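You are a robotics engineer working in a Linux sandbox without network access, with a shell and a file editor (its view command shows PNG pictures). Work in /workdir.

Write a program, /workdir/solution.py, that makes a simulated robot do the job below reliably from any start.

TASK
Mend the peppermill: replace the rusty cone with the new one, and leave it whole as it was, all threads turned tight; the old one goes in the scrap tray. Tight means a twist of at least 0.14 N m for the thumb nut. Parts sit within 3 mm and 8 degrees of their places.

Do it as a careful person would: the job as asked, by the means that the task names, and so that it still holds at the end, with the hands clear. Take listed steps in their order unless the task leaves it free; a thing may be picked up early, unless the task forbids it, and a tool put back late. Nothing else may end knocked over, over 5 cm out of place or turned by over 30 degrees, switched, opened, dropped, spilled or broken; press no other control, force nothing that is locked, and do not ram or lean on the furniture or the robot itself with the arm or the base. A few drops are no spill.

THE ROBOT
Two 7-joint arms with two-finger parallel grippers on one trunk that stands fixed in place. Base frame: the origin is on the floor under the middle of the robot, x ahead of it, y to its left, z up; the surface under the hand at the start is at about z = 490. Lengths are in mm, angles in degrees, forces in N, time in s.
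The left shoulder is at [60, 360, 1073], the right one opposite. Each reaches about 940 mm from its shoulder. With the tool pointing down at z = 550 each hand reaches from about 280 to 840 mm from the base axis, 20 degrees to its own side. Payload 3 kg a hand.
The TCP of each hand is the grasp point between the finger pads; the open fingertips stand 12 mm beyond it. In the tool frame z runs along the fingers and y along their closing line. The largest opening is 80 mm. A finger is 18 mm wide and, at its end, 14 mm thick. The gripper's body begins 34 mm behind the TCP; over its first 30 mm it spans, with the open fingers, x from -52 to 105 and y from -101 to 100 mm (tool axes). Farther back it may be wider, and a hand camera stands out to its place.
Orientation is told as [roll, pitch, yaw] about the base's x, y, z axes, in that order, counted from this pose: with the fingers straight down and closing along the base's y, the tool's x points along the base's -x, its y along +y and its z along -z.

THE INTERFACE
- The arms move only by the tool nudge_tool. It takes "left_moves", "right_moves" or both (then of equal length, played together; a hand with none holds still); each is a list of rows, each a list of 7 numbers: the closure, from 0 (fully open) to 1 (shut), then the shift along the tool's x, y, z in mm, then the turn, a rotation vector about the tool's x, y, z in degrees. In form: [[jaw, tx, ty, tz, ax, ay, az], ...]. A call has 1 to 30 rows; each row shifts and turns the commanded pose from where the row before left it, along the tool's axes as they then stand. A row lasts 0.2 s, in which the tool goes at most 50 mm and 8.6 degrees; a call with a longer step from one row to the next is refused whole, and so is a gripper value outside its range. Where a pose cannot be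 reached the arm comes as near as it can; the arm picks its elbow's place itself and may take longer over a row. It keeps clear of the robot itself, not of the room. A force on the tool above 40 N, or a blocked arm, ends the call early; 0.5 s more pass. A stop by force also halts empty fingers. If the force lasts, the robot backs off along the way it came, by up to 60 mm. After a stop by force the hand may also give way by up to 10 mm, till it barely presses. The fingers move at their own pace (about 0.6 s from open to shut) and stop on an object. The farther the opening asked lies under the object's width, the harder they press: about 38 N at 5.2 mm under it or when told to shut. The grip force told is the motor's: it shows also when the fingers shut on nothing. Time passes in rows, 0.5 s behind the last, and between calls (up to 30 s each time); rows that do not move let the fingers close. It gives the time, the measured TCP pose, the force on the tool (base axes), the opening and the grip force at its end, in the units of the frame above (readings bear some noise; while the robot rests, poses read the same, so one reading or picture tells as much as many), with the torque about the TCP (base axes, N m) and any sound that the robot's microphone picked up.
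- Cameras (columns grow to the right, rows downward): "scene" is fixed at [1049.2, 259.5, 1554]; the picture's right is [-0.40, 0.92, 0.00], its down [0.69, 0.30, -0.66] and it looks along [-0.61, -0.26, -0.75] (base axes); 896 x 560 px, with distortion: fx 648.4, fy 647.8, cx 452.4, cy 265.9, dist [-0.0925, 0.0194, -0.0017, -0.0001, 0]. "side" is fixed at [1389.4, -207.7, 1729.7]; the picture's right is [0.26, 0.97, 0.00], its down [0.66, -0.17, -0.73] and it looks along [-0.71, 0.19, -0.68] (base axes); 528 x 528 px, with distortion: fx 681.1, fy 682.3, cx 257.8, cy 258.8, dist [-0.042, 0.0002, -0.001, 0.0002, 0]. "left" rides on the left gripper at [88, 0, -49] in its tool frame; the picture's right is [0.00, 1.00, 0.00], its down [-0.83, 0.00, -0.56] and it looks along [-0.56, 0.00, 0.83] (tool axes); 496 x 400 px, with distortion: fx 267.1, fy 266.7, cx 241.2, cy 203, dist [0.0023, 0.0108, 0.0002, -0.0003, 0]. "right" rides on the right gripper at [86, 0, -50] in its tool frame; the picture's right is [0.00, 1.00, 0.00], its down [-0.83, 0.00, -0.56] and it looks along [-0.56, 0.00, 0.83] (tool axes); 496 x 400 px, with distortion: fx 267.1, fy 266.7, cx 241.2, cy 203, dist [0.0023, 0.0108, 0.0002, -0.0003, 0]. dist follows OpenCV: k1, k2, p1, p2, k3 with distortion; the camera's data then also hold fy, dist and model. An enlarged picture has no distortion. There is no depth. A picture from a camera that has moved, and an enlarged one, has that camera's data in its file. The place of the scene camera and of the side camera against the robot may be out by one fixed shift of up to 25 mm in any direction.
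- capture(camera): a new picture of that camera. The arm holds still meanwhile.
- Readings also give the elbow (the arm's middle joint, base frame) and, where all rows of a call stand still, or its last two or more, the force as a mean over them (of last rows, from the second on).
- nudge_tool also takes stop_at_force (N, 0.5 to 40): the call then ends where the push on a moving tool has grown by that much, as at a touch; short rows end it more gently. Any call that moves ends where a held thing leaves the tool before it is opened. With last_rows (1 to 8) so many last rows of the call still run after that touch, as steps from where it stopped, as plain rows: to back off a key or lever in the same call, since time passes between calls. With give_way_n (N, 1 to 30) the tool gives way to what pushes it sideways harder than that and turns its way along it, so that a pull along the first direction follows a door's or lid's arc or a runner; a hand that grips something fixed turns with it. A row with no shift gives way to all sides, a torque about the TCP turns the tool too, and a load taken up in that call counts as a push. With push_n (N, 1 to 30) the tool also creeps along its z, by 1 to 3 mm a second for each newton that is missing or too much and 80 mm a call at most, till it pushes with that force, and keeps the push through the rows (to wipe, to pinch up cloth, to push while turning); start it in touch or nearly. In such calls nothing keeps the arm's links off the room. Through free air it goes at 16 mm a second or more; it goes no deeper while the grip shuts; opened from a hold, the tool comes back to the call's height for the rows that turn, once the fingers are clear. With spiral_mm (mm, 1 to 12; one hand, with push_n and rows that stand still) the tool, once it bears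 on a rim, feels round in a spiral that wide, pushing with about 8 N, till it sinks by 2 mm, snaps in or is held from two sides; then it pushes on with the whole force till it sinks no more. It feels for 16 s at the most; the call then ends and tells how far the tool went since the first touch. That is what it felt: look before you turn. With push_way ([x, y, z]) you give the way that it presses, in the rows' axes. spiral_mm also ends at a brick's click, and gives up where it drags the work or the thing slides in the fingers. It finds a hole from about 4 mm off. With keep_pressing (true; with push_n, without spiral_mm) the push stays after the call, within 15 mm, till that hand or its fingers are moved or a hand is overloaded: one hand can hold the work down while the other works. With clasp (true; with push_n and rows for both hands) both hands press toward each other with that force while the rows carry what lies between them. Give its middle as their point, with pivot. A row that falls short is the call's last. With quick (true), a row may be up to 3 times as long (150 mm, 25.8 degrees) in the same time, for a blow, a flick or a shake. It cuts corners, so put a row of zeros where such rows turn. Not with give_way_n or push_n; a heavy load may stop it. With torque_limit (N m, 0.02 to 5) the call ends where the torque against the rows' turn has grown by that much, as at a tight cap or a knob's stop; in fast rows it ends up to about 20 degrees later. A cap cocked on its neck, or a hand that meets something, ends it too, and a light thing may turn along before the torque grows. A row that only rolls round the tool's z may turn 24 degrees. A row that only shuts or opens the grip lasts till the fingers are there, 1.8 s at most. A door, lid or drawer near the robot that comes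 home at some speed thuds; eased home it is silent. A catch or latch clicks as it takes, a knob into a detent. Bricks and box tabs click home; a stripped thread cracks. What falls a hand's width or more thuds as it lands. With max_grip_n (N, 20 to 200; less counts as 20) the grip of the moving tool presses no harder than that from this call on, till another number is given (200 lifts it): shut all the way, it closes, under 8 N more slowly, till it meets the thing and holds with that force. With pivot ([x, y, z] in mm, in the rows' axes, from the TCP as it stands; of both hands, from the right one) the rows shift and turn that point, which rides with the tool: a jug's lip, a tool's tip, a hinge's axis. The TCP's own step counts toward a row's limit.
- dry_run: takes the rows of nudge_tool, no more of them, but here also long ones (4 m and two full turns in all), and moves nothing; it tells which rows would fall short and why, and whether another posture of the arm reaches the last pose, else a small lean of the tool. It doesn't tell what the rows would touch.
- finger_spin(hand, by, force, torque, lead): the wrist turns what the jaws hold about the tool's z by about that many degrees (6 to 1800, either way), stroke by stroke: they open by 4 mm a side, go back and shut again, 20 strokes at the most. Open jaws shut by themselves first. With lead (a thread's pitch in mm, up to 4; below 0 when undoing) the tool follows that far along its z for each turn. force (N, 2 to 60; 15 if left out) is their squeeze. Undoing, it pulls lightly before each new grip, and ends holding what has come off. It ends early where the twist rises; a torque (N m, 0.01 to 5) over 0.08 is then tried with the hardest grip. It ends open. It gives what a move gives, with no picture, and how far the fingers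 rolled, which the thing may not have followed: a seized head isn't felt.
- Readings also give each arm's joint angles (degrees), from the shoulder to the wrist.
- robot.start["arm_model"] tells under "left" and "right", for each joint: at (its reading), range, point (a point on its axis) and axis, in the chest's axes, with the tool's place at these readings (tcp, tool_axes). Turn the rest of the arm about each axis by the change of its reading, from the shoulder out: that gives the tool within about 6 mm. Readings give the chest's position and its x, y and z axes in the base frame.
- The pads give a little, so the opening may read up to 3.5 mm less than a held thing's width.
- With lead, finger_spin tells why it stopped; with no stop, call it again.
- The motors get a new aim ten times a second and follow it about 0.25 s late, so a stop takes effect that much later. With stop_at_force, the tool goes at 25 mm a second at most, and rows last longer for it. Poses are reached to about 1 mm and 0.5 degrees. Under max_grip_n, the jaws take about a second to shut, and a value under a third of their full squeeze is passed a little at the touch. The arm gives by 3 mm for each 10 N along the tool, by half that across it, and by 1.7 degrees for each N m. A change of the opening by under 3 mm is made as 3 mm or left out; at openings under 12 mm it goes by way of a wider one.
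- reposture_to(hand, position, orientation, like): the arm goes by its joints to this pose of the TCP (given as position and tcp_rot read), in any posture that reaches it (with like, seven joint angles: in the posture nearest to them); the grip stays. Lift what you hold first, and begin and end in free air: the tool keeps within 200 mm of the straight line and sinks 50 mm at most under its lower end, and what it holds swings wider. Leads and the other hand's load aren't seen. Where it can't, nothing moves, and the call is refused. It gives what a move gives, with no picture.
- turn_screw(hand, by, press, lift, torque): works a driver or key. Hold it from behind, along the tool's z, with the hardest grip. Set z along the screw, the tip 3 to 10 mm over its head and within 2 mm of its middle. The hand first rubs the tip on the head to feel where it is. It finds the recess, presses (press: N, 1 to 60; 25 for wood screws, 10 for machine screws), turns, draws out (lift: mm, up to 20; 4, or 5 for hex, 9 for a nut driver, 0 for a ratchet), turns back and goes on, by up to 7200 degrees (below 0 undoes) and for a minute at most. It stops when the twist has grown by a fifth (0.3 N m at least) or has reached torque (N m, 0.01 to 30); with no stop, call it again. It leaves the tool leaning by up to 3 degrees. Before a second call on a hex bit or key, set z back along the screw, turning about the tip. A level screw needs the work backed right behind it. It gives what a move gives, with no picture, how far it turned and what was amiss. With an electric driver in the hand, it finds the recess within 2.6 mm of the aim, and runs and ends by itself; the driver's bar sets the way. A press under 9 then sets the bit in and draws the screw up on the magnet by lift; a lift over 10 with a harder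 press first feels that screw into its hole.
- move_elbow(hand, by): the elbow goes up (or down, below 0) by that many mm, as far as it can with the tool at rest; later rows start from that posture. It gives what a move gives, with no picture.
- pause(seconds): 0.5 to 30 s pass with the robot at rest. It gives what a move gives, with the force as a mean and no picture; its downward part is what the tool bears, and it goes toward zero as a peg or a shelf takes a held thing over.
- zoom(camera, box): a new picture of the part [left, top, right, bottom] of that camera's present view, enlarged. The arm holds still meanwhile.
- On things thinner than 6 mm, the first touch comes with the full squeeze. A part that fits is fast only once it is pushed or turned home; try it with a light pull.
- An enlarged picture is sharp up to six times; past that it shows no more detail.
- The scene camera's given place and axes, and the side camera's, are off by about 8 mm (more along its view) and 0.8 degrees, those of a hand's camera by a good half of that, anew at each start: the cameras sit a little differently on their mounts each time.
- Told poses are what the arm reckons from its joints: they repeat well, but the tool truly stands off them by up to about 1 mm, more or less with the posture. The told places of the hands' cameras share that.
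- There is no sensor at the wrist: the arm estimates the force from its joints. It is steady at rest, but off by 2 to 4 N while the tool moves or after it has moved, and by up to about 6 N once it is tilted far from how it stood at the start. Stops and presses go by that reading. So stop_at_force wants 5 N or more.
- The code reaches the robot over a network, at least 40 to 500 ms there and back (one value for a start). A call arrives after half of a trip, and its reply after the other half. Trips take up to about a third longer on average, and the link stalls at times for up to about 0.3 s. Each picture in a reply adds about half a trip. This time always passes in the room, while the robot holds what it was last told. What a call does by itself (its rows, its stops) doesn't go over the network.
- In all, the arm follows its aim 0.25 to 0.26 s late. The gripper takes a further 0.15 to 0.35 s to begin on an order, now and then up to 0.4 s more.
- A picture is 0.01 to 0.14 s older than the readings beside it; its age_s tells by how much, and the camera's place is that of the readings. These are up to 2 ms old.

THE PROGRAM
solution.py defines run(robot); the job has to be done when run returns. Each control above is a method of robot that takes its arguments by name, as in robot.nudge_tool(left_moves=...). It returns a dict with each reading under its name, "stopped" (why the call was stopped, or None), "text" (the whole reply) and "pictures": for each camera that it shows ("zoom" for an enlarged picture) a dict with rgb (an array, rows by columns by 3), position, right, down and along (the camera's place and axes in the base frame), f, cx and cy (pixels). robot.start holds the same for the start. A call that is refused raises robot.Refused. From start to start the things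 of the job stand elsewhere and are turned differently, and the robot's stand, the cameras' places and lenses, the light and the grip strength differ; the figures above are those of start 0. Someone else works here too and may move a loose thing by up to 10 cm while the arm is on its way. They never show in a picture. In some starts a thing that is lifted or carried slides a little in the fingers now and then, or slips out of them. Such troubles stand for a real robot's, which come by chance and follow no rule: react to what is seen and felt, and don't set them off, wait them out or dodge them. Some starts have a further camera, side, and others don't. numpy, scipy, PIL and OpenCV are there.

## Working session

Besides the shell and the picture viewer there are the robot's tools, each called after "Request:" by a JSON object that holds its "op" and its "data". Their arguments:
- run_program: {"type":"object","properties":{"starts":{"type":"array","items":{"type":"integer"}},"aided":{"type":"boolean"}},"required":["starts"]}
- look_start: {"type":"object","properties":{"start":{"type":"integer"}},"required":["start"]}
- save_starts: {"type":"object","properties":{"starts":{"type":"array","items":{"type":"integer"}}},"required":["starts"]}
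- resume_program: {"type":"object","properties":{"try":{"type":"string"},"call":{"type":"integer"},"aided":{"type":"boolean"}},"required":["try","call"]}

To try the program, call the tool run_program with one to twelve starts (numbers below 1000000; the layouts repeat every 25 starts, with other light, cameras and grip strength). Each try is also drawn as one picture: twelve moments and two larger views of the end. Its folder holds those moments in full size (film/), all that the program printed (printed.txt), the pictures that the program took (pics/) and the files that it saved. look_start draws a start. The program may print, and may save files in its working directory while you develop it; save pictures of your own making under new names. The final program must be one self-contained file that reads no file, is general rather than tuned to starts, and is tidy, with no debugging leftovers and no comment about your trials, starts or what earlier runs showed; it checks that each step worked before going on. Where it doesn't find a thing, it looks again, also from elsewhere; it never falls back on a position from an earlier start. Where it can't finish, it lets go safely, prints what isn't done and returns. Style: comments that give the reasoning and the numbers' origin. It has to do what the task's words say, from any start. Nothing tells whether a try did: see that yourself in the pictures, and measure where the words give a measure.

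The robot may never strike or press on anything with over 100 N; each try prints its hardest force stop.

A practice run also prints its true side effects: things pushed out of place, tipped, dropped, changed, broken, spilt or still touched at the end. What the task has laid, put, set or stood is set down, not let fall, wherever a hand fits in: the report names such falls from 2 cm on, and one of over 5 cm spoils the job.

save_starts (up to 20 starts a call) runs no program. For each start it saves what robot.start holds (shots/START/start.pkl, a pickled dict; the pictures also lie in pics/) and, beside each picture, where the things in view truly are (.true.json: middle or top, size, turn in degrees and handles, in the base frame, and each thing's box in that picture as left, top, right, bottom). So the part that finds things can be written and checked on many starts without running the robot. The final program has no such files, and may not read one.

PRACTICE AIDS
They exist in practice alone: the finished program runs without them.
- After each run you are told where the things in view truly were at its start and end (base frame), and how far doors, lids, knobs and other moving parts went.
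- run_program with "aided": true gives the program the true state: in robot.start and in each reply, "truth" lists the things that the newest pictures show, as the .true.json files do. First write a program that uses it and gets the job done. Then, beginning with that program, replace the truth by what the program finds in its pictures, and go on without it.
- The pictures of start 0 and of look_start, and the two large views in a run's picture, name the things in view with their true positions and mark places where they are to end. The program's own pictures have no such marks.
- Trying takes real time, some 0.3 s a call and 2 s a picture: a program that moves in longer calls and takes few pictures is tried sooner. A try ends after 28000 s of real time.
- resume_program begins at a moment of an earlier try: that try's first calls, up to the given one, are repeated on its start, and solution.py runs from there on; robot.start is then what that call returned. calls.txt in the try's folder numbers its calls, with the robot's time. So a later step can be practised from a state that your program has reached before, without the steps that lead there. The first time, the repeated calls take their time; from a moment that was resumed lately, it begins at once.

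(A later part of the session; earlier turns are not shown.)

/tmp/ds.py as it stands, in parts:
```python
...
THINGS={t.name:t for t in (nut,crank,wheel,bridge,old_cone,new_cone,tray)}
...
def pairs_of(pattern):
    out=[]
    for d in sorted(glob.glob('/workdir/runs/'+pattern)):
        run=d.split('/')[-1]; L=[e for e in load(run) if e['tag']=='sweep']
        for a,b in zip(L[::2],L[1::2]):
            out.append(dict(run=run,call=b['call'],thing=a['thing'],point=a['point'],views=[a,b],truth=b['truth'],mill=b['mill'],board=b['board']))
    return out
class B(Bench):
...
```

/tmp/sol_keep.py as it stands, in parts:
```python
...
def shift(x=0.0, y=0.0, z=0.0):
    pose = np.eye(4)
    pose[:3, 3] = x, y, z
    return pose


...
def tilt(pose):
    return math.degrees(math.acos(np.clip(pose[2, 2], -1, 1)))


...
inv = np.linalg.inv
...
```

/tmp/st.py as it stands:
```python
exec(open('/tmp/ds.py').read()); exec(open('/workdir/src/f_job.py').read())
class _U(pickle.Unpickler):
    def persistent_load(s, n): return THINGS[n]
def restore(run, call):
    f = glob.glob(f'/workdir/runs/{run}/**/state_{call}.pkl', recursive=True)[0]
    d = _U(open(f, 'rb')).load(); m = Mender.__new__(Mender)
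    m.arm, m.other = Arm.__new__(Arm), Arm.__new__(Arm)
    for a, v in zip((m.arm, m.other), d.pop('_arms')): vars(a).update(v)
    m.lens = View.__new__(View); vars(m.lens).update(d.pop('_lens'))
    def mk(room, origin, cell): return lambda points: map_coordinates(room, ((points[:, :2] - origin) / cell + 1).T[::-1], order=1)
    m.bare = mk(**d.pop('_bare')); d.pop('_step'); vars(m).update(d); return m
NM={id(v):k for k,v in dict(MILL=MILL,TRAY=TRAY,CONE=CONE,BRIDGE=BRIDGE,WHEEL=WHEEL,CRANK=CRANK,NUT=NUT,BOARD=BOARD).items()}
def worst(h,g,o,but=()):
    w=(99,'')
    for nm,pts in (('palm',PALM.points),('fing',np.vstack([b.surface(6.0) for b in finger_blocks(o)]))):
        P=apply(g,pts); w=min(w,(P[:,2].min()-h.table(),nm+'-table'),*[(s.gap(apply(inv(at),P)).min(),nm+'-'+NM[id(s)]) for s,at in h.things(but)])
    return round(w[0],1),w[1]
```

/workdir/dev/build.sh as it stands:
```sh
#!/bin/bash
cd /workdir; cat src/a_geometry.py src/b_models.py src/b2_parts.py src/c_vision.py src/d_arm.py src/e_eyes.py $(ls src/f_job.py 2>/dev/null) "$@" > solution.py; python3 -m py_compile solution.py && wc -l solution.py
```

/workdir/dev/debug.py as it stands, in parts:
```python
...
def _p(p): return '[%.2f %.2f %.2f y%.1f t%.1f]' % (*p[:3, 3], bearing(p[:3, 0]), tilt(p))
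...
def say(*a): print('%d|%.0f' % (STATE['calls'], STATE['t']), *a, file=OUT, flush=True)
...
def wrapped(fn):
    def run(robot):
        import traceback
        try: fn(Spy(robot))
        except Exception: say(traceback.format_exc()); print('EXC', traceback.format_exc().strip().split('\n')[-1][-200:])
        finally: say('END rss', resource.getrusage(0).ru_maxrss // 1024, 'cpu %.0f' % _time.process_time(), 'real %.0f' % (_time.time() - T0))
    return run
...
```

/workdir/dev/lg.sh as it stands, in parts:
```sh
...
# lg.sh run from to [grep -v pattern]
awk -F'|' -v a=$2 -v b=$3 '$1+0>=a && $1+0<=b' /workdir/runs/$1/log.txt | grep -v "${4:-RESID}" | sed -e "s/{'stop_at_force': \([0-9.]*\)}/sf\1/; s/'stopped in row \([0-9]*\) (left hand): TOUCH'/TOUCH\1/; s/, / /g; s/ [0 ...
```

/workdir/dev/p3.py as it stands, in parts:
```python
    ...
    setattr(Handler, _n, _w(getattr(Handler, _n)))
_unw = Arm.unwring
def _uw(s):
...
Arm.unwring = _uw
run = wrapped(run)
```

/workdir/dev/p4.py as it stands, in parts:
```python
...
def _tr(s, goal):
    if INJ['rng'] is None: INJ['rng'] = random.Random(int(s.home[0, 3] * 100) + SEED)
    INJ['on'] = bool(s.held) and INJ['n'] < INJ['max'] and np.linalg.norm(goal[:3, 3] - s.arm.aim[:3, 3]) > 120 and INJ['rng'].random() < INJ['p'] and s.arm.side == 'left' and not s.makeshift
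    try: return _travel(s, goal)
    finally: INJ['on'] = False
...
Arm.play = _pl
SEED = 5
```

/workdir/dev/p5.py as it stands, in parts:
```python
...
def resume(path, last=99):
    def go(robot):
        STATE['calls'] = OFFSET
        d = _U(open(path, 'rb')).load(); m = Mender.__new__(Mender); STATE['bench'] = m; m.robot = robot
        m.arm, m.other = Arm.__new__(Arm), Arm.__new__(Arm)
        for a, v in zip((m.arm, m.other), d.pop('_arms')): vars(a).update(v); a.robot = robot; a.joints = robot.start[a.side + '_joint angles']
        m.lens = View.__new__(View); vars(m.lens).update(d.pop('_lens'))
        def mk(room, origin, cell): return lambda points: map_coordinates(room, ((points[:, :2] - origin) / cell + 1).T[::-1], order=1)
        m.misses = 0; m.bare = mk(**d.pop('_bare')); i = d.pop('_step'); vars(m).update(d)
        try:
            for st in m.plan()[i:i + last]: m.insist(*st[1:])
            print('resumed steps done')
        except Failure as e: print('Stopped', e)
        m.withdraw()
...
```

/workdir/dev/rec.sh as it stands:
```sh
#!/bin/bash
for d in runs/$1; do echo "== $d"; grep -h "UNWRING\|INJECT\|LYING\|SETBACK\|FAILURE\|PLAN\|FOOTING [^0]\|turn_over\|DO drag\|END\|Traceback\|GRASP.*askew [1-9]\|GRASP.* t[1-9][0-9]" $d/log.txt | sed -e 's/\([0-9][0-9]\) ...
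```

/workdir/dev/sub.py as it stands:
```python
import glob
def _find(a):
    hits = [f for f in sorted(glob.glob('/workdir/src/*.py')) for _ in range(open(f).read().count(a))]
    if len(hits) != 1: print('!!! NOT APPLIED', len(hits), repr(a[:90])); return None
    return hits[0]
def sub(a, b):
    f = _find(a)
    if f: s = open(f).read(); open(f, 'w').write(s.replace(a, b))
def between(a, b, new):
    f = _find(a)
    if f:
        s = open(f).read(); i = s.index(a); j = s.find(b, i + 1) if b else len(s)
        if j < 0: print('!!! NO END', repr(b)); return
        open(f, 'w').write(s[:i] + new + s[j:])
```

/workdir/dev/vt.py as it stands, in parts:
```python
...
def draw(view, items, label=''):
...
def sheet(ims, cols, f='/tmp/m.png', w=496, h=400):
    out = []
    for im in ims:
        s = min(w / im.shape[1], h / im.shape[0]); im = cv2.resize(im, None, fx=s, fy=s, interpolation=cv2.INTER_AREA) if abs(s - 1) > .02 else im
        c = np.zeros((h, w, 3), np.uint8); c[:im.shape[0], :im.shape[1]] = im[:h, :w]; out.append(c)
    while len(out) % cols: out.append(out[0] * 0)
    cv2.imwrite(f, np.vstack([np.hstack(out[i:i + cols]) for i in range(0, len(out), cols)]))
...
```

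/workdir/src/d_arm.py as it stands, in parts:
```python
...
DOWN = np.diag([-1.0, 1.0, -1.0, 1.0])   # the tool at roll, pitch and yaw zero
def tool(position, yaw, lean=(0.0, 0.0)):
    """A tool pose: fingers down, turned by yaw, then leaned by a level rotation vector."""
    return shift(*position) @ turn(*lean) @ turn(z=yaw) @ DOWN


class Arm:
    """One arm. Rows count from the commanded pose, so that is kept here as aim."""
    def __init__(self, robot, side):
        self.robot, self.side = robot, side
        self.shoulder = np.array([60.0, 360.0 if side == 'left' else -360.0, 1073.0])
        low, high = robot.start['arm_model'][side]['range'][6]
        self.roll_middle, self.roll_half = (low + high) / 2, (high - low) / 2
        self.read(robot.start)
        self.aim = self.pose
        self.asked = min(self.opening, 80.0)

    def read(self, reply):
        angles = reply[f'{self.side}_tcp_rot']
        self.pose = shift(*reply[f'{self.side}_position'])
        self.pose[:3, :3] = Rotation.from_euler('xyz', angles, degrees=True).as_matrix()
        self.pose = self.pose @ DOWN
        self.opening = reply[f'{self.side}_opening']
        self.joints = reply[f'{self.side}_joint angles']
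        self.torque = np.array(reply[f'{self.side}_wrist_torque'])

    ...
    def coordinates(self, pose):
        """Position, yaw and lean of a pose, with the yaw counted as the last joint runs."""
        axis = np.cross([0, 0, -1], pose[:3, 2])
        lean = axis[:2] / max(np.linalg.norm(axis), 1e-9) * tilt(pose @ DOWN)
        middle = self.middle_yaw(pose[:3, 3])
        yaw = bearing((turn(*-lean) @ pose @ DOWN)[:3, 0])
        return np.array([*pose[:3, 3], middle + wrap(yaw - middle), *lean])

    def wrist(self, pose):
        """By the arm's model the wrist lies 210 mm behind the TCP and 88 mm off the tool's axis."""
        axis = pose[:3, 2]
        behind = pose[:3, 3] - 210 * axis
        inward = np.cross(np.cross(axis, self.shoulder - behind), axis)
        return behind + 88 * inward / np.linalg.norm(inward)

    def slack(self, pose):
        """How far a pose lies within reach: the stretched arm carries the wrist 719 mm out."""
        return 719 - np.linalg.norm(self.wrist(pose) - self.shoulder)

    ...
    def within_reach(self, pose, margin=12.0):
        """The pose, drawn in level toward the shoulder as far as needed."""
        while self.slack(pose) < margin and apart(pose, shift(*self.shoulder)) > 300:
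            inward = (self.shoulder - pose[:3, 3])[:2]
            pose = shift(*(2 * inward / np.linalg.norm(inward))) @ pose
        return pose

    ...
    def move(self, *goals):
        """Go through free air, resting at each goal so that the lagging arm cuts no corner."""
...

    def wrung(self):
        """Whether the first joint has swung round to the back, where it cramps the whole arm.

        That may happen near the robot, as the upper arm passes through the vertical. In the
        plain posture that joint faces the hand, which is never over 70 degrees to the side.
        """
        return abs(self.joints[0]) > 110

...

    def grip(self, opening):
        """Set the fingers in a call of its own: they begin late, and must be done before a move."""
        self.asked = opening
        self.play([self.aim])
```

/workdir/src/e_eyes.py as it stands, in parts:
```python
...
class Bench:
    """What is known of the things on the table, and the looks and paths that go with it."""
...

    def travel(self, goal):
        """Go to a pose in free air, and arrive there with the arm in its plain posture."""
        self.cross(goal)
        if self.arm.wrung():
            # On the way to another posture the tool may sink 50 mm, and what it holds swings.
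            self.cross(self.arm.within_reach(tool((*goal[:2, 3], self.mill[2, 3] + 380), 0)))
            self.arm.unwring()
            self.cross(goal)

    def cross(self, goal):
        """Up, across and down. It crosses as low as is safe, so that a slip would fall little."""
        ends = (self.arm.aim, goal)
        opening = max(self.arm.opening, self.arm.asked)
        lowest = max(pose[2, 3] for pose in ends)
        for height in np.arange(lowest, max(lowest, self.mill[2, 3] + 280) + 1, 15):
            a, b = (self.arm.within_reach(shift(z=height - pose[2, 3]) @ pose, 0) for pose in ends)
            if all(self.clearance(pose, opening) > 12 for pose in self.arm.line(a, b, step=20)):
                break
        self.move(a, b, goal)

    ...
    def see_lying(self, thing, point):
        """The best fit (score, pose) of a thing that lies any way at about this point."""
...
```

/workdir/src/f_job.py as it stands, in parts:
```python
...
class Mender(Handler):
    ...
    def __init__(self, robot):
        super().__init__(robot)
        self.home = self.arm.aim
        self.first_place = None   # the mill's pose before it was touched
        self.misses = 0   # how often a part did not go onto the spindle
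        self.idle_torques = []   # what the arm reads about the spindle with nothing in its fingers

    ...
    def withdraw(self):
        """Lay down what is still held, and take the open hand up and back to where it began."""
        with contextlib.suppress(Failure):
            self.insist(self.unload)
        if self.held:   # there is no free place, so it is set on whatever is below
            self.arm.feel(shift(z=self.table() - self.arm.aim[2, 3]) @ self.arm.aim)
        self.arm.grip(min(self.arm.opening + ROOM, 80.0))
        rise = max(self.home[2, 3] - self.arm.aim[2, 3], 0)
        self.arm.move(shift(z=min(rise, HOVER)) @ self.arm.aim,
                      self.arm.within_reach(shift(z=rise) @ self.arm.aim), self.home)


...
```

```bash
cd /workdir && grep -h "UNWRING\|SETBACK" runs/041_start129/log.txt | head -8 | cut -c1-200; sed -n 1,34p runs/041_start129/log.txt | sed -e "s/{'stop_at_force': //; s/  */ /g" | cut -c1-250
```

```text
283|638 UNWRING [164.0, -59.7, -104.9, 49.8, -57.5, 98.8, 118.6] [164.0, -59.7, -104.9, 49.8, -57.5, 98.8, 118.6] [781.00 173.20 1110.50 y-93.8 t179.8] 27.2
293|657 SETBACK the bridge did not go down to its seat
295|659 UNWRING [164.1, -55.3, -114.4, 52.6, -48.3, 93.4, 118.5] [164.1, -55.3, -114.4, 52.6, -48.3, 93.4, 118.5] [784.50 176.80 1103.60 y-92.1 t178.9] 27.2
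305|679 SETBACK the bridge did not go down to its seat
330|760 UNWRING [163.9, -59.8, -105.2, 50.2, -57.3, 98.3, 118.6] [163.9, -59.8, -105.2, 50.2, -57.3, 98.3, 118.6] [781.60 172.40 1107.60 y-93.9 t179.7] 27.2
340|779 SETBACK the bridge did not go down to its seat
342|782 UNWRING [164.1, -55.9, -112.2, 51.3, -50.0, 95.2, 118.6] [164.1, -55.9, -112.2, 51.3, -50.0, 95.2, 118.6] [783.00 177.80 1112.30 y-92.2 t178.9] 27.2
353|802 SETBACK the bridge did not go down to its seat
273|0 STEP put_on bridge
273|0 DO pick_up bridge
274|617 N18 [604.5, 338.9, 839.9] [0.0, 0.1, -178.9] F [1.2, 0.5, 1.6] Tz 0.11 o 42.0 0.1 J [108, -83, -96, 122, -88, 81, -130] 
274|617 RESID [-0.21 0.52 0.45] 0.1
275|617 SEE see_close BRIDGE 0.82 [605.96 339.52 770.62 y-178.8 t0.2] 0.5s
275|617 GRASP bridge [605.96 339.52 770.62 y-178.8 t0.2] tool [ 606. 339.49 785.12 -178.83 0.09 0.14] askew 0 truth [607.0, 340.0, 776.0] tilt 0 off [-1. -0.5 1.1]
276|620 N4 [605.5, 339.4, 812.7] [-0.1, 0.1, -178.9] F [2.7, -1.6, 1.5] Tz 0.05 o 42.0 0.2 J [109, -81, -101, 121, -88, 76, -130] 
276|620 RESID [-0.57 0.04 0.43] 0.24
277|622 N7 7.0} [606.2, 338.5, 784.7] [0.0, 0.1, -178.9] F [0.7, -1.3, 2.1] Tz -0.06 o 42.0 0.1 J [110, -82, -104, 120, -90, 74, -130] 
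278|622 N2 [606.1, 338.7, 784.8] [0.0, 0.1, -178.9] F [0.7, -1.4, 1.8] Tz -0.04 o 42.0 0.1 J [110, -82, -104, 120, -90, 74, -130] 
279|624 N1 [605.7, 339.1, 784.7] [-0.2, -0.3, -178.9] F [-0.3, -1.2, 1.2] Tz -0.02 o 27.2 38.5 J [110, -82, -104, 120, -90, 74, -130] 
280|626 N7 10.0} [605.7, 339.8, 812.7] [-0.2, -0.3, -178.9] F [-0.2, 0.8, -1.7] Tz -0.03 o 27.2 37.8 J [109, -81, -101, 121, -87, 77, -130] 
281|633 N30 [737.8, 217.7, 974.2] [0.1, 0.0, 7.6] F [0.9, -0.8, -1.1] Tz -0.1 o 27.2 37.7 J [143, -58, -107, 86, -56, 78, 48] 
282|636 N13 [792.0, 169.4, 974.8] [-0.2, 0.1, 85.9] F [1.3, 0.1, -1.8] Tz 0.01 o 27.2 38.2 J [164, -58, -125, 64, -45, 78, 119] ['left hand out of reach, approached as far as the arm can: row 11 (row 11: joint 1, 7 at its end (1 is at the shoulder); 
282|636 RESID [-5.43 3.44 0.89] 0.29
283|638 N21 [781.0, 173.2, 1110.5] [-0.1, 0.2, 86.2] F [2.9, -1.9, -1.0] Tz 0.0 o 27.2 37.6 J [164, -60, -105, 50, -58, 99, 119] ['left hand out of reach, approached as far as the arm can: row 5 (row 5: joint 1, 7 at its end (1 is at the shoulder); s
283|638 RESID [-18.29 0.4 54.1 ] 0.22
283|638 UNWRING [164.0, -59.7, -104.9, 49.8, -57.5, 98.8, 118.6] [164.0, -59.7, -104.9, 49.8, -57.5, 98.8, 118.6] [781.00 173.20 1110.50 y-93.8 t179.8] 27.2
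284|638 N9 [783.2, 174.5, 1109.7] [-0.1, 0.3, 86.3] F [1.3, -1.4, -3.0] Tz -0.03 o 27.2 38.2 J [164, -60, -105, 49, -58, 99, 118] ['left hand out of reach, approached as far as the arm can: row 1 (row 1: joint 1, 7 at its end (1 is at the shoulder); 
284|638 RESID [ -11.12 11.86 -134.01] 0.47
285|638 SEE see_mill MILL 0.86 [795.83 163.94 784.68 y91.3 t0.0] 0.1s
286|638 SEE tight BRIDGE 0.75 [782.84 174.44 1095.49 y86.2 t0.2]
286|638 SEE see_hold BRIDGE 0.75 [782.86 174.61 1095.39 y86.2 t0.1] 0.3s
286|638 HOLD bridge [ 0.3 -0.02 -0.42 -0.07 0.16 -0.11] -> [ 0.03 0.35 -0.29 0.09 -0.06 -0.14]
287|641 N7 [786.4, 172.6, 1056.7] [-0.3, 0.7, 87.4] F [2.4, -1.7, -1.7] Tz 0.1 o 27.2 37.6 J [164, -54, -121, 59, -44, 86, 119] ['left hand out of reach, approached as far as the arm can: row 3 (row 3: joint 1, 7 at its end (1 is at the shoulder); sh
287|641 RESID [ -8.77 9.34 -88.84] 0.67
288|642 N3 [786.4, 172.5, 1056.4] [-0.3, 0.6, 87.4] F [2.4, -1.8, -1.7] Tz 0.11 o 27.2 37.7 J [164, -54, -121, 59, -44, 86, 118] 
289|645 N30 14.0} [787.5, 173.6, 1034.0] [-0.3, 0.6, 87.9] F [0.7, -0.4, 0.6] Tz -0.04 o 27.2 38.5 J [163, -54, -123, 62, -42, 83, 119] ['left hand out of reach, approached as far as the arm can: row 13 (row 13: joint 1, 7 at its end (1 is at the sho
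290|648 N26 14.0} [789.2, 174.3, 1013.9] [-0.6, 0.8, 87.9] F [2.1, -1.2, 0.0] Tz 0.05 o 27.2 38.4 J [163, -54, -126, 64, -41, 80, 119] ['left hand out of reach, approached as far as the arm can: row 11 (row 11: joint 1, 7 at its end (1 is at the shou
291|650 N7 9.0} [789.5, 174.5, 988.1] [-0.6, 0.8, 87.9] F [-0.1, -1.8, -1.1] Tz 0.12 o 27.2 38.0 J [164, -54, -128, 66, -40, 76, 119] 
292|653 N7 6.0} [789.1, 174.8, 977.4] [-0.6, 0.8, 87.9] F [0.8, 0.3, -0.5] Tz 0.07 o 27.2 37.4 J [163, -54, -128, 67, -41, 75, 119] 
292|653 CONTACT -inf
293|657 N13 10.0} [789.3, 173.8, 1033.7] [-0.6, 0.8, 87.9] F [0.5, -0.9, -0.7] Tz -0.02 o 27.2 37.7 J [164, -54, -124, 62, -42, 82, 119] 
293|657 SETBACK the bridge did not go down to its seat
```

```bash
cd /workdir && cat > /tmp/x.py <<'E'
def run(robot):
    a = Arm(robot, 'left')
    def show(t, r=None): print(t, a.pose[:3,3].round(), round(a.coordinates(a.pose)[3]), a.joints, r and r['time_s'])
    a.move(a.within_reach(tool((790, 165, 1100), -150))); show('up')
    a.move(a.within_reach(tool((790, 165, 1100), 88))); show('turned')
    for pos, ang, like in ((a.pose[:3,3], [0,0,a.coordinates(a.pose)[3]], [0,20,0,90,0,90,a.joints[6]]), ((600,250,1160), [0,0,0], [0,20,0,90,0,90,0]), ((530,277,1164), [0,0,0], [5,-15,4,121,1,74,9])):
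        try:
            r = robot.reposture_to(hand='left', position=[float(v) for v in pos], orientation=[float(v) for v in ang], like=like); a.read(r); a.aim = a.pose; show('ok', r)
        except robot.Refused as e: print('refused', e)
E
cat src/a_geometry.py src/d_arm.py /tmp/x.py > solution.py
```

```text
(no output)
```

Request:
{"op": "resume_program", "data": {"try": "039_start129", "call": 273, "aided": true}}

```text
start 129: the program ran to its end; ended at 628 s after 6 calls; force stops 0; side effects: mill cone old was dropped, not set down; picture: runs/042_start129/film.png
truly, at the start (base frame, mm): peppermill middle [792.0, 163.0, 866.0], turned -89.0 degrees; new cone middle [829.0, 389.0, 782.0], turned -2.0 degrees; mill bridge middle [796.0, 164.0, 908.0], turned -89.0 degrees; setting wheel middle [796.0, 164.0, 921.0], turned -89.0 degrees; mill crank middle [797.0, 123.0, 945.0], turned -89.0 degrees; thumb nut middle [796.0, 164.0, 951.0], turned -89.0 degrees; rusty cone middle [796.0, 164.0, 894.0], turned -89.0 degrees; scrap tray top [775.0, -28.0, 788.0], turned -90.0 degrees; scrap tray middle [775.0, -28.0, 795.0], turned -90.0 degrees
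truly, at the end (base frame, mm): peppermill middle [791.0, 164.0, 866.0], turned -89.0 degrees; new cone middle [796.0, 164.0, 894.0], turned -34.0 degrees; mill bridge middle [607.0, 340.0, 776.0], turned 1.0 degrees; setting wheel middle [635.0, 116.0, 775.0], turned 47.0 degrees; mill crank middle [577.0, 230.0, 789.0], turned -132.0 degrees; thumb nut middle [653.0, 194.0, 781.0], turned 115.0 degrees; rusty cone middle [751.0, -28.0, 810.0], turned -87.0 degrees; scrap tray top [775.0, -28.0, 788.0], turned -90.0 degrees
up [ 788.  166. 1083.] -150 [163.4, -68.5, -92.6, 50.1, -71.6, 101.5, -114.7] None
turned [ 788.  168. 1087.] -86 [163.4, -69.8, -89.3, 49.6, -74.6, 103.0, -51.1] None
ok [ 788.  168. 1087.] -86 [12.8, 42.9, 3.7, 52.6, -2.6, 84.7, -70.3] 624.1
ok [ 600.  250. 1160.] 0 [12.8, -2.0, -1.3, 107.8, -0.1, 74.4, 11.5] 626.8
ok [ 530.  277. 1164.] 0 [5.7, -15.1, 3.8, 121.4, 1.0, 73.8, 9.0] 628.2
```

```bash
cd /workdir && cat > /tmp/ed.py <<'E'
exec(open('/workdir/dev/sub.py').read())
between('    def wrung(self):', '    def grip(self, opening):', '''    def swivel(self):
        """How far the elbow has swung aside from the top, about the line from shoulder to wrist."""
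        line = self.wrist(self.pose) - self.shoulder
        now, top = np.cross(line, self.elbow - self.shoulder), np.cross(line, [0, 0, 1])
        return math.degrees(math.atan2(np.linalg.norm(np.cross(now, top)), now @ top))

    def reset(self):
        """Go back by the joints to the pose and the posture in which the arm began."""
        position, orientation, joints = (self.robot.start[f'{self.side}_{reading}']
                                         for reading in ('position', 'tcp_rot', 'joint angles'))
        with contextlib.suppress(self.robot.Refused):
            self.read(self.robot.reposture_to(hand=self.side, position=position,
                                              orientation=orientation, like=joints))
            self.aim = self.home

''')
sub("        self.joints = reply[f'{self.side}_joint angles']\n", "        self.elbow = np.array(reply[f'{self.side}_elbow'])\n")
sub("        self.aim = self.pose\n        self.asked = min", "        self.aim = self.home = self.pose\n        self.asked = min")
between("    def travel(self, goal):", "    def cross(self, goal):", '''    def travel(self, goal):
        """Go to a pose in free air, and arrive there with the elbow up.

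        Near the robot the elbow may swing aside and stay there, which cramps the joints.
        """
        self.cross(goal)
        if self.arm.swivel() > 40:
            self.cross(self.arm.home)
            self.arm.reset()
            self.cross(goal)

''')
sub("        self.home = self.arm.aim\n", "")
sub("        rise = max(self.home[2, 3] - self.arm.aim[2, 3], 0)", "        rise = max(self.arm.home[2, 3] - self.arm.aim[2, 3], 0)")
sub("self.arm.within_reach(shift(z=rise) @ self.arm.aim), self.home)", "self.arm.within_reach(shift(z=rise) @ self.arm.aim), self.arm.home)")
E
python3 /tmp/ed.py; python3 - <<'E'
p='/workdir/dev/p3.py'
s=open(p).read()
i=s.index("_unw = Arm.unwring"); j=s.index("run = wrapped(run)")
s=s[:i]+"""_unw = Arm.reset
def _uw(s):
    a = s.swivel(); _unw(s); say('UNWRING', round(a), round(s.swivel()), _p(s.pose), s.opening)
Arm.reset = _uw
_cross = Bench.cross
def _cr(s, goal):
    _cross(s, goal); say('SWIVEL %.0f lean %.0f slack %.0f' % (s.arm.swivel(), tilt(goal @ DOWN), s.arm.slack(goal)), s.arm.side)
Bench.cross = _cr
"""+s[j:]
open(p,'w').write(s)
p='/workdir/dev/p4.py'
s=open(p).read()
s=s.replace("s.home[0, 3]","s.arm.home[0, 3]")
open(p,'w').write(s)
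p='/workdir/dev/p5.py'
s=open(p).read()
s=s.replace("a.joints = robot.start[a.side + '_joint angles']","a.elbow = np.array(robot.start[a.side + '_elbow'])")
open(p,'w').write(s)
E
dev/build.sh dev/debug.py dev/p3.py dev/p4.py dev/p5.py
```

```text
2185 solution.py
```

Request:
{"op": "run_program", "data": {"starts": [129,135,138,124], "aided": true}}

```text
start 129: the program ran to its end; ended at 1111 s after 520 calls; force stops 0; side effects: mill cone old was dropped, not set down; picture: runs/043_start129/film.png
truly, at the start (base frame, mm): peppermill middle [792.0, 163.0, 866.0], turned -89.0 degrees; new cone middle [829.0, 389.0, 782.0], turned -2.0 degrees; mill bridge middle [796.0, 164.0, 908.0], turned -89.0 degrees; setting wheel middle [796.0, 164.0, 921.0], turned -89.0 degrees; mill crank middle [797.0, 123.0, 945.0], turned -89.0 degrees; thumb nut middle [796.0, 164.0, 951.0], turned -89.0 degrees; rusty cone middle [796.0, 164.0, 894.0], turned -89.0 degrees; scrap tray top [775.0, -28.0, 788.0], turned -90.0 degrees; scrap tray middle [775.0, -28.0, 795.0], turned -90.0 degrees
truly, at the end (base frame, mm): peppermill middle [792.0, 164.0, 866.0], turned -89.0 degrees; new cone middle [797.0, 165.0, 894.0], turned -25.0 degrees; mill bridge middle [797.0, 164.0, 908.0], turned -89.0 degrees; setting wheel middle [797.0, 164.0, 921.0], turned -91.0 degrees; mill crank middle [797.0, 124.0, 945.0], turned -90.0 degrees; thumb nut middle [797.0, 164.0, 951.0], turned -134.0 degrees; rusty cone middle [751.0, -28.0, 810.0], turned -88.0 degrees; scrap tray top [775.0, -28.0, 788.0], turned -90.0 degrees
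Trying again: the thumb nut slipped out of the fingers.
Trying again: the rusty cone slipped out of the fingers.
Trying again: the new cone slipped out of the fingers.
Trying again: the crank slipped out of the fingers.
The mill is mended.

start 135: the program ran to its end; ended at 1047 s after 460 calls; force stops 0; side effects: mill wheel was dropped, not set down; mill bridge was dropped, not set down; mill crank was dropped, not set down; picture: runs/043_start135/film.png
truly, at the start (base frame, mm): peppermill middle [731.0, 78.0, 866.0], turned -92.0 degrees; new cone middle [741.0, 366.0, 782.0], turned 141.0 degrees; mill bridge middle [736.0, 78.0, 908.0], turned -92.0 degrees; setting wheel middle [736.0, 78.0, 921.0], turned -92.0 degrees; mill crank middle [734.0, 38.0, 946.0], turned -92.0 degrees; thumb nut middle [736.0, 78.0, 951.0], turned -92.0 degrees; rusty cone middle [736.0, 78.0, 894.0], turned -92.0 degrees; scrap tray top [678.0, -46.0, 788.0], turned -92.0 degrees
truly, at the end (base frame, mm): peppermill middle [730.0, 80.0, 866.0], turned -92.0 degrees; new cone middle [735.0, 80.0, 894.0], turned -144.0 degrees; mill bridge middle [735.0, 80.0, 908.0], turned -92.0 degrees; setting wheel middle [735.0, 80.0, 921.0], turned -102.0 degrees; mill crank middle [732.0, 40.0, 945.0], turned -95.0 degrees; thumb nut middle [735.0, 80.0, 951.0], turned -118.0 degrees; rusty cone middle [678.0, -46.0, 810.0], turned -51.0 degrees; scrap tray top [678.0, -46.0, 788.0], turned -92.0 degrees
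Trying again: the crank slipped out of the fingers.
Trying again: the bridge slipped out of the fingers.
Trying again: the setting wheel slipped out of the fingers.
Trying again: the crank slipped out of the fingers.
The mill is mended.

start 138: the program ran to its end; ended at 922 s after 420 calls; force stops 0; side effects: mill cone old was dropped, not set down; picture: runs/043_start138/film.png
truly, at the start (base frame, mm): peppermill middle [700.0, -32.0, 866.0], turned -99.0 degrees; new cone middle [729.0, 148.0, 806.0], turned -131.0 degrees; mill bridge middle [704.0, -32.0, 908.0], turned -99.0 degrees; setting wheel middle [704.0, -32.0, 921.0], turned -99.0 degrees; mill crank middle [698.0, -72.0, 945.0], turned -99.0 degrees; thumb nut middle [704.0, -32.0, 951.0], turned -99.0 degrees; rusty cone middle [704.0, -32.0, 894.0], turned -99.0 degrees; scrap tray top [692.0, -188.0, 788.0], turned -86.0 degrees; scrap tray middle [692.0, -188.0, 795.0], turned -86.0 degrees
truly, at the end (base frame, mm): peppermill middle [700.0, -32.0, 866.0], turned -99.0 degrees; new cone middle [705.0, -32.0, 894.0], turned -126.0 degrees; mill bridge middle [704.0, -33.0, 908.0], turned -99.0 degrees; setting wheel middle [705.0, -33.0, 921.0], turned -103.0 degrees; mill crank middle [695.0, -72.0, 945.0], turned -104.0 degrees; thumb nut middle [705.0, -33.0, 951.0], turned -111.0 degrees; rusty cone middle [664.0, -189.0, 810.0], turned -33.0 degrees; scrap tray top [692.0, -188.0, 788.0], turned -86.0 degrees
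Trying again: the crank slipped out of the fingers.
Trying again: the bridge slipped out of the fingers.
Trying again: the rusty cone slipped out of the fingers.
Trying again: the rusty cone slipped out of the fingers.
Trying again: the new cone slipped out of the fingers.
The mill is mended.

start 124: the program ran to its end; ended at 803 s after 426 calls; force stops 0; side effects: none; picture: runs/043_start124/film.png
truly, at the start (base frame, mm): peppermill middle [683.0, 17.0, 866.0], turned -101.0 degrees; new cone middle [760.0, 144.0, 806.0], turned -74.0 degrees; mill bridge middle [688.0, 16.0, 908.0], turned -101.0 degrees; setting wheel middle [688.0, 16.0, 921.0], turned -101.0 degrees; mill crank middle [680.0, -23.0, 946.0], turned -101.0 degrees; thumb nut middle [688.0, 16.0, 951.0], turned -101.0 degrees; rusty cone middle [688.0, 16.0, 894.0], turned -101.0 degrees; scrap tray top [677.0, -154.0, 788.0], turned -75.0 degrees; scrap tray middle [677.0, -154.0, 795.0], turned -75.0 degrees
truly, at the end (base frame, mm): peppermill middle [684.0, 18.0, 866.0], turned -102.0 degrees; new cone middle [688.0, 18.0, 894.0], turned -75.0 degrees; mill bridge middle [689.0, 18.0, 908.0], turned -101.0 degrees; setting wheel middle [688.0, 17.0, 921.0], turned -104.0 degrees; mill crank middle [679.0, -22.0, 945.0], turned -103.0 degrees; thumb nut middle [688.0, 17.0, 951.0], turned -94.0 degrees; rusty cone middle [653.0, -161.0, 810.0], turned -100.0 degrees; scrap tray top [677.0, -154.0, 788.0], turned -75.0 degrees
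Trying again: the crank slipped out of the fingers.
Trying again: the bridge slipped out of the fingers.
Trying again: the thumb nut slipped out of the fingers.
The mill is mended.
```

```bash
cd /workdir && for d in runs/043_*; do echo $d; grep -h "SWIVEL\|UNWRING" $d/log.txt | awk '{ if ($2=="UNWRING") printf "[UNW %s>%s] ", $3,$4; else printf "%s%s ", $3, ($5>3? "(l"$5")":"") } END {print ""}'; done; grep -c "out of reach" runs/043*/log.txt
```

```text
runs/043_start124
15 1 30 14 5 20 20 36 8 13 27 39 7 15 8 15 11(l4) 21 8 15 3 1 1 4 5 12 15 16 5 6 3 14 8 22 10 17 5 11 6 4 6 9(l4) 8 2 2 3 8 4 15 15 14 5 16 
runs/043_start129
15 3 29 14 2 14 15 31 10 5 12 6 20 33 1 1 4 1 6 16 12 24 5 3 12 25 8 10 26 10 25 26 26 28 4(l35) 39(l44) 2 8 28 35 63 84 [UNW 84>3] 7 7 7 22 7 2 6 20 1(l46) 7(l20) 0 1 1 8 15 9 7 2 12 9 5 3 3 9 9(l49) 32(l28) 13 14 45 25 [UNW 25>3] 0 3 9 1 10 4 4 4 9 5 
runs/043_start135
13 2 27 13 4 18 17 31 8 5 13 32 1 8 2 1 1 2 2 7 8 17 11 11 1 6 3 3 3(l44) 39(l45) 25 21 18 21 39 51 49 [UNW 49>0] 1 1 1 2 1 10 9 4 3 6 7 12 10 3 1 1 1 2 3 4 9 5 7 9 0 4 7 7 6 6 5 8 
runs/043_start138
16 1 31 14 1 17 18 31 8 9 22 38 3 14 1 0 0 10 12 22 6 16 10 10 6 8 9 23 8 7 9 11 25 8 24 15(l28) 9(l28) 2 2 3 9 13(l8) 13(l8) 8 2 2 8 8 11 5 11 5 22 11 16 3 3 9 
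runs/043_start124/log.txt:0
runs/043_start129/log.txt:1
runs/043_start135/log.txt:0
runs/043_start138/log.txt:0
```

```bash
cd /workdir && grep -h -B2 -A3 "out of reach" runs/043_start129/log.txt | cut -c1-330; sed -i 's/if self.arm.swivel() > 40:/if self.arm.swivel() > 45:   # turning the hand alone makes up to 40 degrees/' src/e_eyes.py; sed -i 's/^SEED = 5/SEED = 6/' dev/p4.py; dev/build.sh dev/debug.py dev/p3.py dev/p4.py dev/p5.py
```

```text
224|501  N24  [796.6, 164.4, 1022.3] [0.1, -0.2, -14.9] F [1.0, -0.6, 2.2] Tz -0.06 o 40.0 0.1 J [164, -63, -111, 56, -56, 89, 19] 
224|501 SWIVEL 63 lean 0 slack 26 left
225|502  N15  [796.5, 165.4, 1053.3] [0.1, -0.2, -14.9] F [0.4, -1.0, 2.1] Tz 0.13 o 40.0 0.1 J [164, -73, -90, 50, -77, 101, 20] ['left hand out of reach, approached as far as the arm can: row 2 (row 2: joint 1 at its end (1 is at the shoulder); short by 31.0 mm and 0.0 degrees)']
225|502 RESID [-317.84  -80.35   50.9 ] 0.22
225|502 SWIVEL 84 lean 0 slack 297 left
226|508 UNWRING 84 3 [478.60 246.30 1103.80 y179.9 t179.8] 40.0
2185 solution.py
```

Request:
{"op": "run_program", "data": {"starts": [150,153,157,162,166,172], "aided": true}}

```text
start 150: the program ran to its end; ended at 849 s after 391 calls; force stops 0; side effects: none; picture: runs/044_start150/film.png
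truly, at the start (base frame, mm): peppermill middle [718.0, 46.0, 866.0], turned -69.0 degrees; new cone middle [739.0, 168.0, 806.0], turned -175.0 degrees; mill bridge middle [722.0, 48.0, 908.0], turned -69.0 degrees; setting wheel middle [722.0, 48.0, 921.0], turned -69.0 degrees; mill crank middle [736.0, 10.0, 946.0], turned -69.0 degrees; thumb nut middle [722.0, 48.0, 951.0], turned -69.0 degrees; rusty cone middle [722.0, 48.0, 894.0], turned -69.0 degrees; scrap tray top [683.0, -125.0, 788.0], turned -89.0 degrees; scrap tray middle [683.0, -125.0, 795.0], turned -89.0 degrees
truly, at the end (base frame, mm): peppermill middle [718.0, 46.0, 866.0], turned -69.0 degrees; new cone middle [722.0, 48.0, 894.0], turned -179.0 degrees; mill bridge middle [721.0, 49.0, 908.0], turned -69.0 degrees; setting wheel middle [722.0, 48.0, 921.0], turned -78.0 degrees; mill crank middle [736.0, 10.0, 945.0], turned -70.0 degrees; thumb nut middle [722.0, 48.0, 951.0], turned 115.0 degrees; rusty cone middle [683.0, -125.0, 810.0], turned -69.0 degrees; scrap tray top [683.0, -125.0, 788.0], turned -89.0 degrees
Trying again: the new cone slipped out of the fingers.
Trying again: the new cone slipped out of the fingers.
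Trying again: the setting wheel slipped out of the fingers.
Trying again: the crank slipped out of the fingers.
The mill is mended.

start 153: the program ran to its end; ended at 1520 s after 550 calls; force stops 0; side effects: none; picture: runs/044_start153/film.png
truly, at the start (base frame, mm): peppermill middle [763.0, 181.0, 866.0], turned -95.0 degrees; new cone middle [743.0, 315.0, 806.0], turned 7.0 degrees; mill bridge middle [767.0, 181.0, 908.0], turned -95.0 degrees; setting wheel middle [767.0, 181.0, 921.0], turned -95.0 degrees; mill crank middle [763.0, 141.0, 946.0], turned -95.0 degrees; thumb nut middle [767.0, 181.0, 951.0], turned -95.0 degrees; rusty cone middle [767.0, 181.0, 894.0], turned -95.0 degrees; scrap tray top [685.0, -24.0, 788.0], turned -89.0 degrees; scrap tray middle [685.0, -24.0, 795.0], turned -89.0 degrees
truly, at the end (base frame, mm): peppermill middle [762.0, 182.0, 866.0], turned -97.0 degrees; new cone middle [766.0, 181.0, 894.0], turned 7.0 degrees; mill bridge middle [767.0, 180.0, 908.0], turned -97.0 degrees; setting wheel middle [766.0, 181.0, 921.0], turned -89.0 degrees; mill crank middle [760.0, 141.0, 945.0], turned -99.0 degrees; thumb nut middle [766.0, 181.0, 951.0], turned -65.0 degrees; rusty cone middle [685.0, -24.0, 810.0], turned -95.0 degrees; scrap tray top [685.0, -24.0, 788.0], turned -89.0 degrees
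Trying again: the thumb nut slipped out of the fingers.
Trying again: the crank slipped out of the fingers.
Trying again: the bridge slipped out of the fingers.
Trying again: the crank slipped out of the fingers.
The mill is mended.

start 157: the program ran to its end; ended at 1161 s after 505 calls; force stops 0; side effects: mill cone old was dropped, not set down; mill wheel was dropped, not set down; mill bridge was dropped, not set down; mill crank was dropped, not set down; picture: runs/044_start157/film.png
truly, at the start (base frame, mm): peppermill middle [725.0, 119.0, 866.0], turned -63.0 degrees; new cone middle [708.0, 250.0, 806.0], turned -168.0 degrees; mill bridge middle [729.0, 121.0, 908.0], turned -63.0 degrees; setting wheel middle [729.0, 121.0, 921.0], turned -63.0 degrees; mill crank middle [747.0, 86.0, 946.0], turned -63.0 degrees; thumb nut middle [729.0, 121.0, 951.0], turned -63.0 degrees; rusty cone middle [729.0, 122.0, 894.0], turned -63.0 degrees; scrap tray top [638.0, -58.0, 788.0], turned -88.0 degrees; scrap tray middle [638.0, -58.0, 795.0], turned -88.0 degrees
truly, at the end (base frame, mm): peppermill middle [724.0, 120.0, 866.0], turned -66.0 degrees; new cone middle [729.0, 122.0, 894.0], turned -170.0 degrees; mill bridge middle [729.0, 123.0, 908.0], turned -65.0 degrees; setting wheel middle [729.0, 122.0, 921.0], turned -56.0 degrees; mill crank middle [744.0, 85.0, 945.0], turned -67.0 degrees; thumb nut middle [728.0, 122.0, 951.0], turned -74.0 degrees; rusty cone middle [639.0, -57.0, 810.0], turned -62.0 degrees; scrap tray top [639.0, -58.0, 788.0], turned -88.0 degrees
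Trying again: the crank slipped out of the fingers.
Trying again: the setting wheel slipped out of the fingers.
Trying again: the rusty cone slipped out of the fingers.
Trying again: the bridge slipped out of the fingers.
The mill is mended.

start 162: the program ran to its end; ended at 979 s after 417 calls; force stops 0; side effects: mill cone old was dropped, not set down; picture: runs/044_start162/film.png
truly, at the start (base frame, mm): peppermill middle [736.0, 92.0, 866.0], turned -109.0 degrees; new cone middle [708.0, 248.0, 806.0], turned 1.0 degrees; mill bridge middle [741.0, 91.0, 908.0], turned -109.0 degrees; setting wheel middle [741.0, 91.0, 921.0], turned -109.0 degrees; mill crank middle [727.0, 53.0, 946.0], turned -109.0 degrees; thumb nut middle [741.0, 91.0, 951.0], turned -109.0 degrees; rusty cone middle [741.0, 91.0, 894.0], turned -109.0 degrees; scrap tray top [623.0, -66.0, 788.0], turned -93.0 degrees; scrap tray middle [623.0, -66.0, 795.0], turned -93.0 degrees; green work board middle [705.0, 89.0, 777.0], turned -93.0 degrees
truly, at the end (base frame, mm): peppermill middle [737.0, 92.0, 866.0], turned -110.0 degrees; new cone middle [742.0, 91.0, 894.0], turned 3.0 degrees; mill bridge middle [742.0, 92.0, 908.0], turned -110.0 degrees; setting wheel middle [741.0, 91.0, 921.0], turned -112.0 degrees; mill crank middle [726.0, 54.0, 945.0], turned -113.0 degrees; thumb nut middle [741.0, 91.0, 951.0], turned -92.0 degrees; rusty cone middle [624.0, -65.0, 810.0], turned -117.0 degrees; scrap tray top [623.0, -66.0, 788.0], turned -93.0 degrees; green work board middle [705.0, 89.0, 777.0], turned -93.0 degrees
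Trying again: the thumb nut slipped out of the fingers.
Trying again: the setting wheel slipped out of the fingers.
Trying again: the rusty cone slipped out of the fingers.
Trying again: the new cone slipped out of the fingers.
Trying again: the bridge slipped out of the fingers.
The mill is mended.

start 166: the program ran to its end; ended at 724 s after 357 calls; force stops 0; side effects: none; picture: runs/044_start166/film.png
truly, at the start (base frame, mm): peppermill middle [652.0, 98.0, 866.0], turned -69.0 degrees; new cone middle [701.0, 288.0, 806.0], turned -97.0 degrees; mill bridge middle [656.0, 100.0, 908.0], turned -69.0 degrees; setting wheel middle [656.0, 100.0, 921.0], turned -69.0 degrees; mill crank middle [670.0, 62.0, 946.0], turned -69.0 degrees; thumb nut middle [656.0, 100.0, 951.0], turned -69.0 degrees; rusty cone middle [656.0, 100.0, 894.0], turned -69.0 degrees; scrap tray top [625.0, -78.0, 788.0], turned -90.0 degrees; scrap tray middle [625.0, -78.0, 795.0], turned -90.0 degrees
truly, at the end (base frame, mm): peppermill middle [652.0, 98.0, 866.0], turned -70.0 degrees; new cone middle [656.0, 100.0, 894.0], turned -98.0 degrees; mill bridge middle [656.0, 100.0, 908.0], turned -69.0 degrees; setting wheel middle [656.0, 100.0, 921.0], turned -71.0 degrees; mill crank middle [670.0, 62.0, 945.0], turned -70.0 degrees; thumb nut middle [656.0, 100.0, 951.0], turned -90.0 degrees; rusty cone middle [625.0, -78.0, 810.0], turned -69.0 degrees; scrap tray top [625.0, -78.0, 788.0], turned -90.0 degrees
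The mill is mended.

start 172: the program ran to its end; ended at 328 s after 138 calls; force stops 0; side effects: none; picture: runs/044_start172/film.png
truly, at the start (base frame, mm): peppermill middle [770.0, 148.0, 866.0], turned -83.0 degrees; new cone middle [770.0, 343.0, 806.0], turned -66.0 degrees; mill bridge middle [775.0, 149.0, 908.0], turned -83.0 degrees; setting wheel middle [775.0, 149.0, 921.0], turned -83.0 degrees; mill crank middle [779.0, 108.0, 946.0], turned -83.0 degrees; thumb nut middle [775.0, 149.0, 951.0], turned -83.0 degrees; rusty cone middle [775.0, 149.0, 894.0], turned -83.0 degrees; scrap tray top [725.0, -28.0, 788.0], turned -90.0 degrees; scrap tray middle [725.0, -28.0, 795.0], turned -90.0 degrees
truly, at the end (base frame, mm): peppermill middle [771.0, 148.0, 866.0], turned -83.0 degrees; new cone middle [770.0, 343.0, 806.0], turned -66.0 degrees; mill bridge middle [775.0, 149.0, 908.0], turned -83.0 degrees; setting wheel middle [748.0, 143.0, 896.0], turned -74.0 degrees; mill crank middle [559.0, 256.0, 789.0], turned -173.0 degrees; thumb nut middle [599.0, 181.0, 781.0], turned 171.0 degrees; rusty cone middle [775.0, 149.0, 894.0], turned -83.0 degrees; scrap tray top [725.0, -28.0, 788.0], turned -90.0 degrees
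Trying again: the setting wheel slipped out of the fingers.
Stopped: the hand cannot get at the setting wheel. Not done: take off the setting wheel, take off the bridge, put the rusty cone in the tray, put on the new cone, put on the bridge, put on the setting wheel, put on the crank, screw the thumb nut on tight.
```

```bash
cd /workdir && dev/rec.sh 044_start172 190; dev/rec.sh 044_start153 170 | head -50; cat > /tmp/t2.py <<'E'
exec(open('/tmp/st.py').read())
P=pairs_of('044_start172')[-2:]
ims=[]
for p in P:
    b=B(p); s,pose=b.see_lying(THINGS[p['thing']],p['point'])
    print(p['call'],s,ypr(pose), ypr(inv(p['mill'])@pose))
    for v in b.V: ims.append(draw(v,[(THINGS[p['thing']].shape,pose)],str(p['call'])))
sheet(ims[-2:],2,w=600,h=480)
E
python3 /tmp/t2.py
```

```text
== runs/044_start172
26|54 LYING scrap tray at [798. -59. 792.] score 0.74 [725 -28 784 y90.1 t0] gap -0.0 truth [725, -28, 795] tilt 0 off [ 0.4 -0.2 0.3] 15s
32|72 LYING new cone at [761. 334. 792.] score 0.47 [770 342 784 y-48.0 t0] gap 0.0 truth [770, 343, 806] tilt 0 off [ 0.2 -0.6 0.4] 19s
36|91 LYING new cone at [770. 342. 806.] score 0.47 [770 342 784 y-132.0 t0] gap 0.0 truth [770, 343, 806] tilt 0 off [ 0.2 -0.6 0.4] 16s
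120|250 INJECT setting wheel 3 of 17 at [-57 -14 197.5 ]
122|256 SETBACK the setting wheel slipped out of the fingers
132|274 LYING setting wheel at [655. -56. 792.] score 0.15 [635 -59 793 y101.2 t76.8] gap 1.6 truth [748, 143, 896] tilt 143 off [-107.7 -201.2 -101.1] 9s
136|290 LYING setting wheel at [749. 116. 896.] score 0.54 [745 142 893 y103.6 t36.4] gap -0.3 truth [748, 143, 896] tilt 143 off [ 0.8 -0. 1. ] 14s
136|290 PLAN proper_grasp none 0.0
136|290 PLAN makeshift_grasp none 42.0
136|290 DO drag setting wheel
136|290 FAILURE the hand cannot get at the setting wheel
138|328 END rss 181 cpu 85 real 282
== runs/044_start153
26|58 LYING scrap tray at [752. -57. 792.] score 0.74 [684 -24 784 y91.3 t0] gap -0.0 truth [685, -24, 795] tilt 0 off [-0.3 -0.3 0.3] 15s
32|76 LYING new cone at [749. 312. 792.] score 0.54 [742 315 784 y-12.0 t0] gap 0.0 truth [743, 315, 806] tilt 0 off [-0.2 0.6 0.4] 18s
89|190 INJECT thumb nut 2 of 43 at [-20.6 5.39 191]
91|194 SETBACK the thumb nut slipped out of the fingers
101|210 LYING thumb nut at [739. 213. 896.] score 0.63 [752 187 905 y-109.0 t113.3] gap -0.2 truth [743, 190, 899] tilt 114 off [0.1 0.3 2. ] 12s
101|210 PLAN proper_grasp none 0.0
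101|210 PLAN makeshift_grasp ok 21.2
103|241 GRASP thumb nut [751 186 905 y7.4 t113.9] tool [ 744 186 915.4 -197 -3.14 -46] askew 68 truth [743, 190, 899] tilt 114 off [-1. -0.1 1.5]
109|250 FOOTING 36
122|287 LYING thumb nut at [535. 210. 792.] score 0.74 [541 207 770 y-39.9 t0] gap 0.0 truth [542, 207, 781] tilt 0 off [-0.1 0.2 0.6] 15s
126|313 UNWRING 15 0 [589 353 1151 y179.9 t179.8] 39.0
149|361 INJECT crank 1 of 24 at [ 0. 0. 198.5]
151|365 SETBACK the crank slipped out of the fingers
161|383 LYING crank at [766. 181. 948.] score 0.68 [766 181 942 y-94.9 t16.1] gap 6.1 truth [763, 137, 950] tilt 17 off [0.4 0.8 1.3] 42s
161|383 PLAN proper_grasp none 0.0
163|415 GRASP crank [766 180 942 y-94.8 t16.4] tool [760 95 950 -79 12 0.88] askew 4 truth [763, 137, 950] tilt 17 off [0.5 0.2 0.9]
181|450 LYING crank at [556. 150. 792.] score 0.61 [557 149 770 y-94.5 t2.5] gap 0.0 truth [555, 109, 789] tilt 3 off [-0.3 0.3 0.2] 35s
210|543 UNWRING 49 0 [589 353 1151 y-179.9 t179.8] 41.9
218|558 INJECT bridge 5 of 24 at [-55.5 65 198.5 ]
220|563 SETBACK the bridge slipped out of the fingers
227|577 LYING bridge at [695. 262. 793.] score 0.65 [694 261 786 y38.6 t0] gap -1.0 truth [694, 261, 790] tilt 0 off [0.5 0.4 3. ] 25s
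227|577 PLAN proper_grasp none 0.0
227|577 PLAN makeshift_grasp none 24.4
227|577 DO drag bridge
240|636 LYING bridge at [695. 262. 793.] score 0.65 [694 261 786 y38.7 t0] gap -1.0 truth [694, 261, 790] tilt 0 off [0.2 0.5 2.6] 22s
240|636 PLAN proper_grasp none 0.0
240|636 PLAN makeshift_grasp none 24.0
240|636 DO drag bridge
253|696 LYING bridge at [695. 262. 793.] score 0.64 [694 260 784 y38.6 t0] gap -0.5 truth [694, 261, 790] tilt 0 off [ 0.1 -0. 1.2] 24s
253|696 PLAN proper_grasp none 0.0
253|696 PLAN makeshift_grasp none 26.0
253|696 DO drag bridge
266|755 LYING bridge at [695. 262. 793.] score 0.65 [694 261 785 y38.6 t0] gap -0.9 truth [694, 261, 790] tilt 0 off [0.3 0.3 2.3] 23s
266|755 PLAN proper_grasp none 0.0
266|755 PLAN makeshift_grasp none 27.3
266|755 DO drag bridge
279|814 LYING bridge at [694. 262. 793.] score 0.65 [694 261 786 y38.6 t0] gap -1.0 truth [694, 261, 790] tilt 0 off [0.3 0.6 2.9] 21s
279|814 PLAN proper_grasp none 0.0
279|814 PLAN makeshift_grasp none 25.0
279|814 DO drag bridge
282|858 UNWRING 18 0 [588 353 1151 y180.0 t179.8] 0.0
295|890 LYING bridge at [695. 262. 793.] score 0.64 [694 261 785 y38.6 t0] gap -0.9 truth [694, 261, 790] tilt 0 off [0.2 0.4 2.3] 23s
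295|890 PLAN proper_grasp none 0.0
295|890 PLAN makeshift_grasp none 26.4
295|890 DO drag bridge
308|950 LYING bridge at [695. 263. 793.] score 0.65 [694 261 786 y38.7 t0] gap -0.9 truth [694, 261, 790] tilt 0 off [0.2 0.4 2.7] 22s
308|950 PLAN proper_grasp none 0.0
308|950 PLAN makeshift_grasp none 24.7
308|950 DO drag bridge
132 0.15421076071192327 [635.49 -59.16 793.75 101.21  76.77] [-190.82  162.81    9.35    4.63   76.77]
136 0.5386670147156291 [745.86 142.4  893.31 103.59  36.36] [ -3.25  30.06 108.91   7.01  36.36]
```

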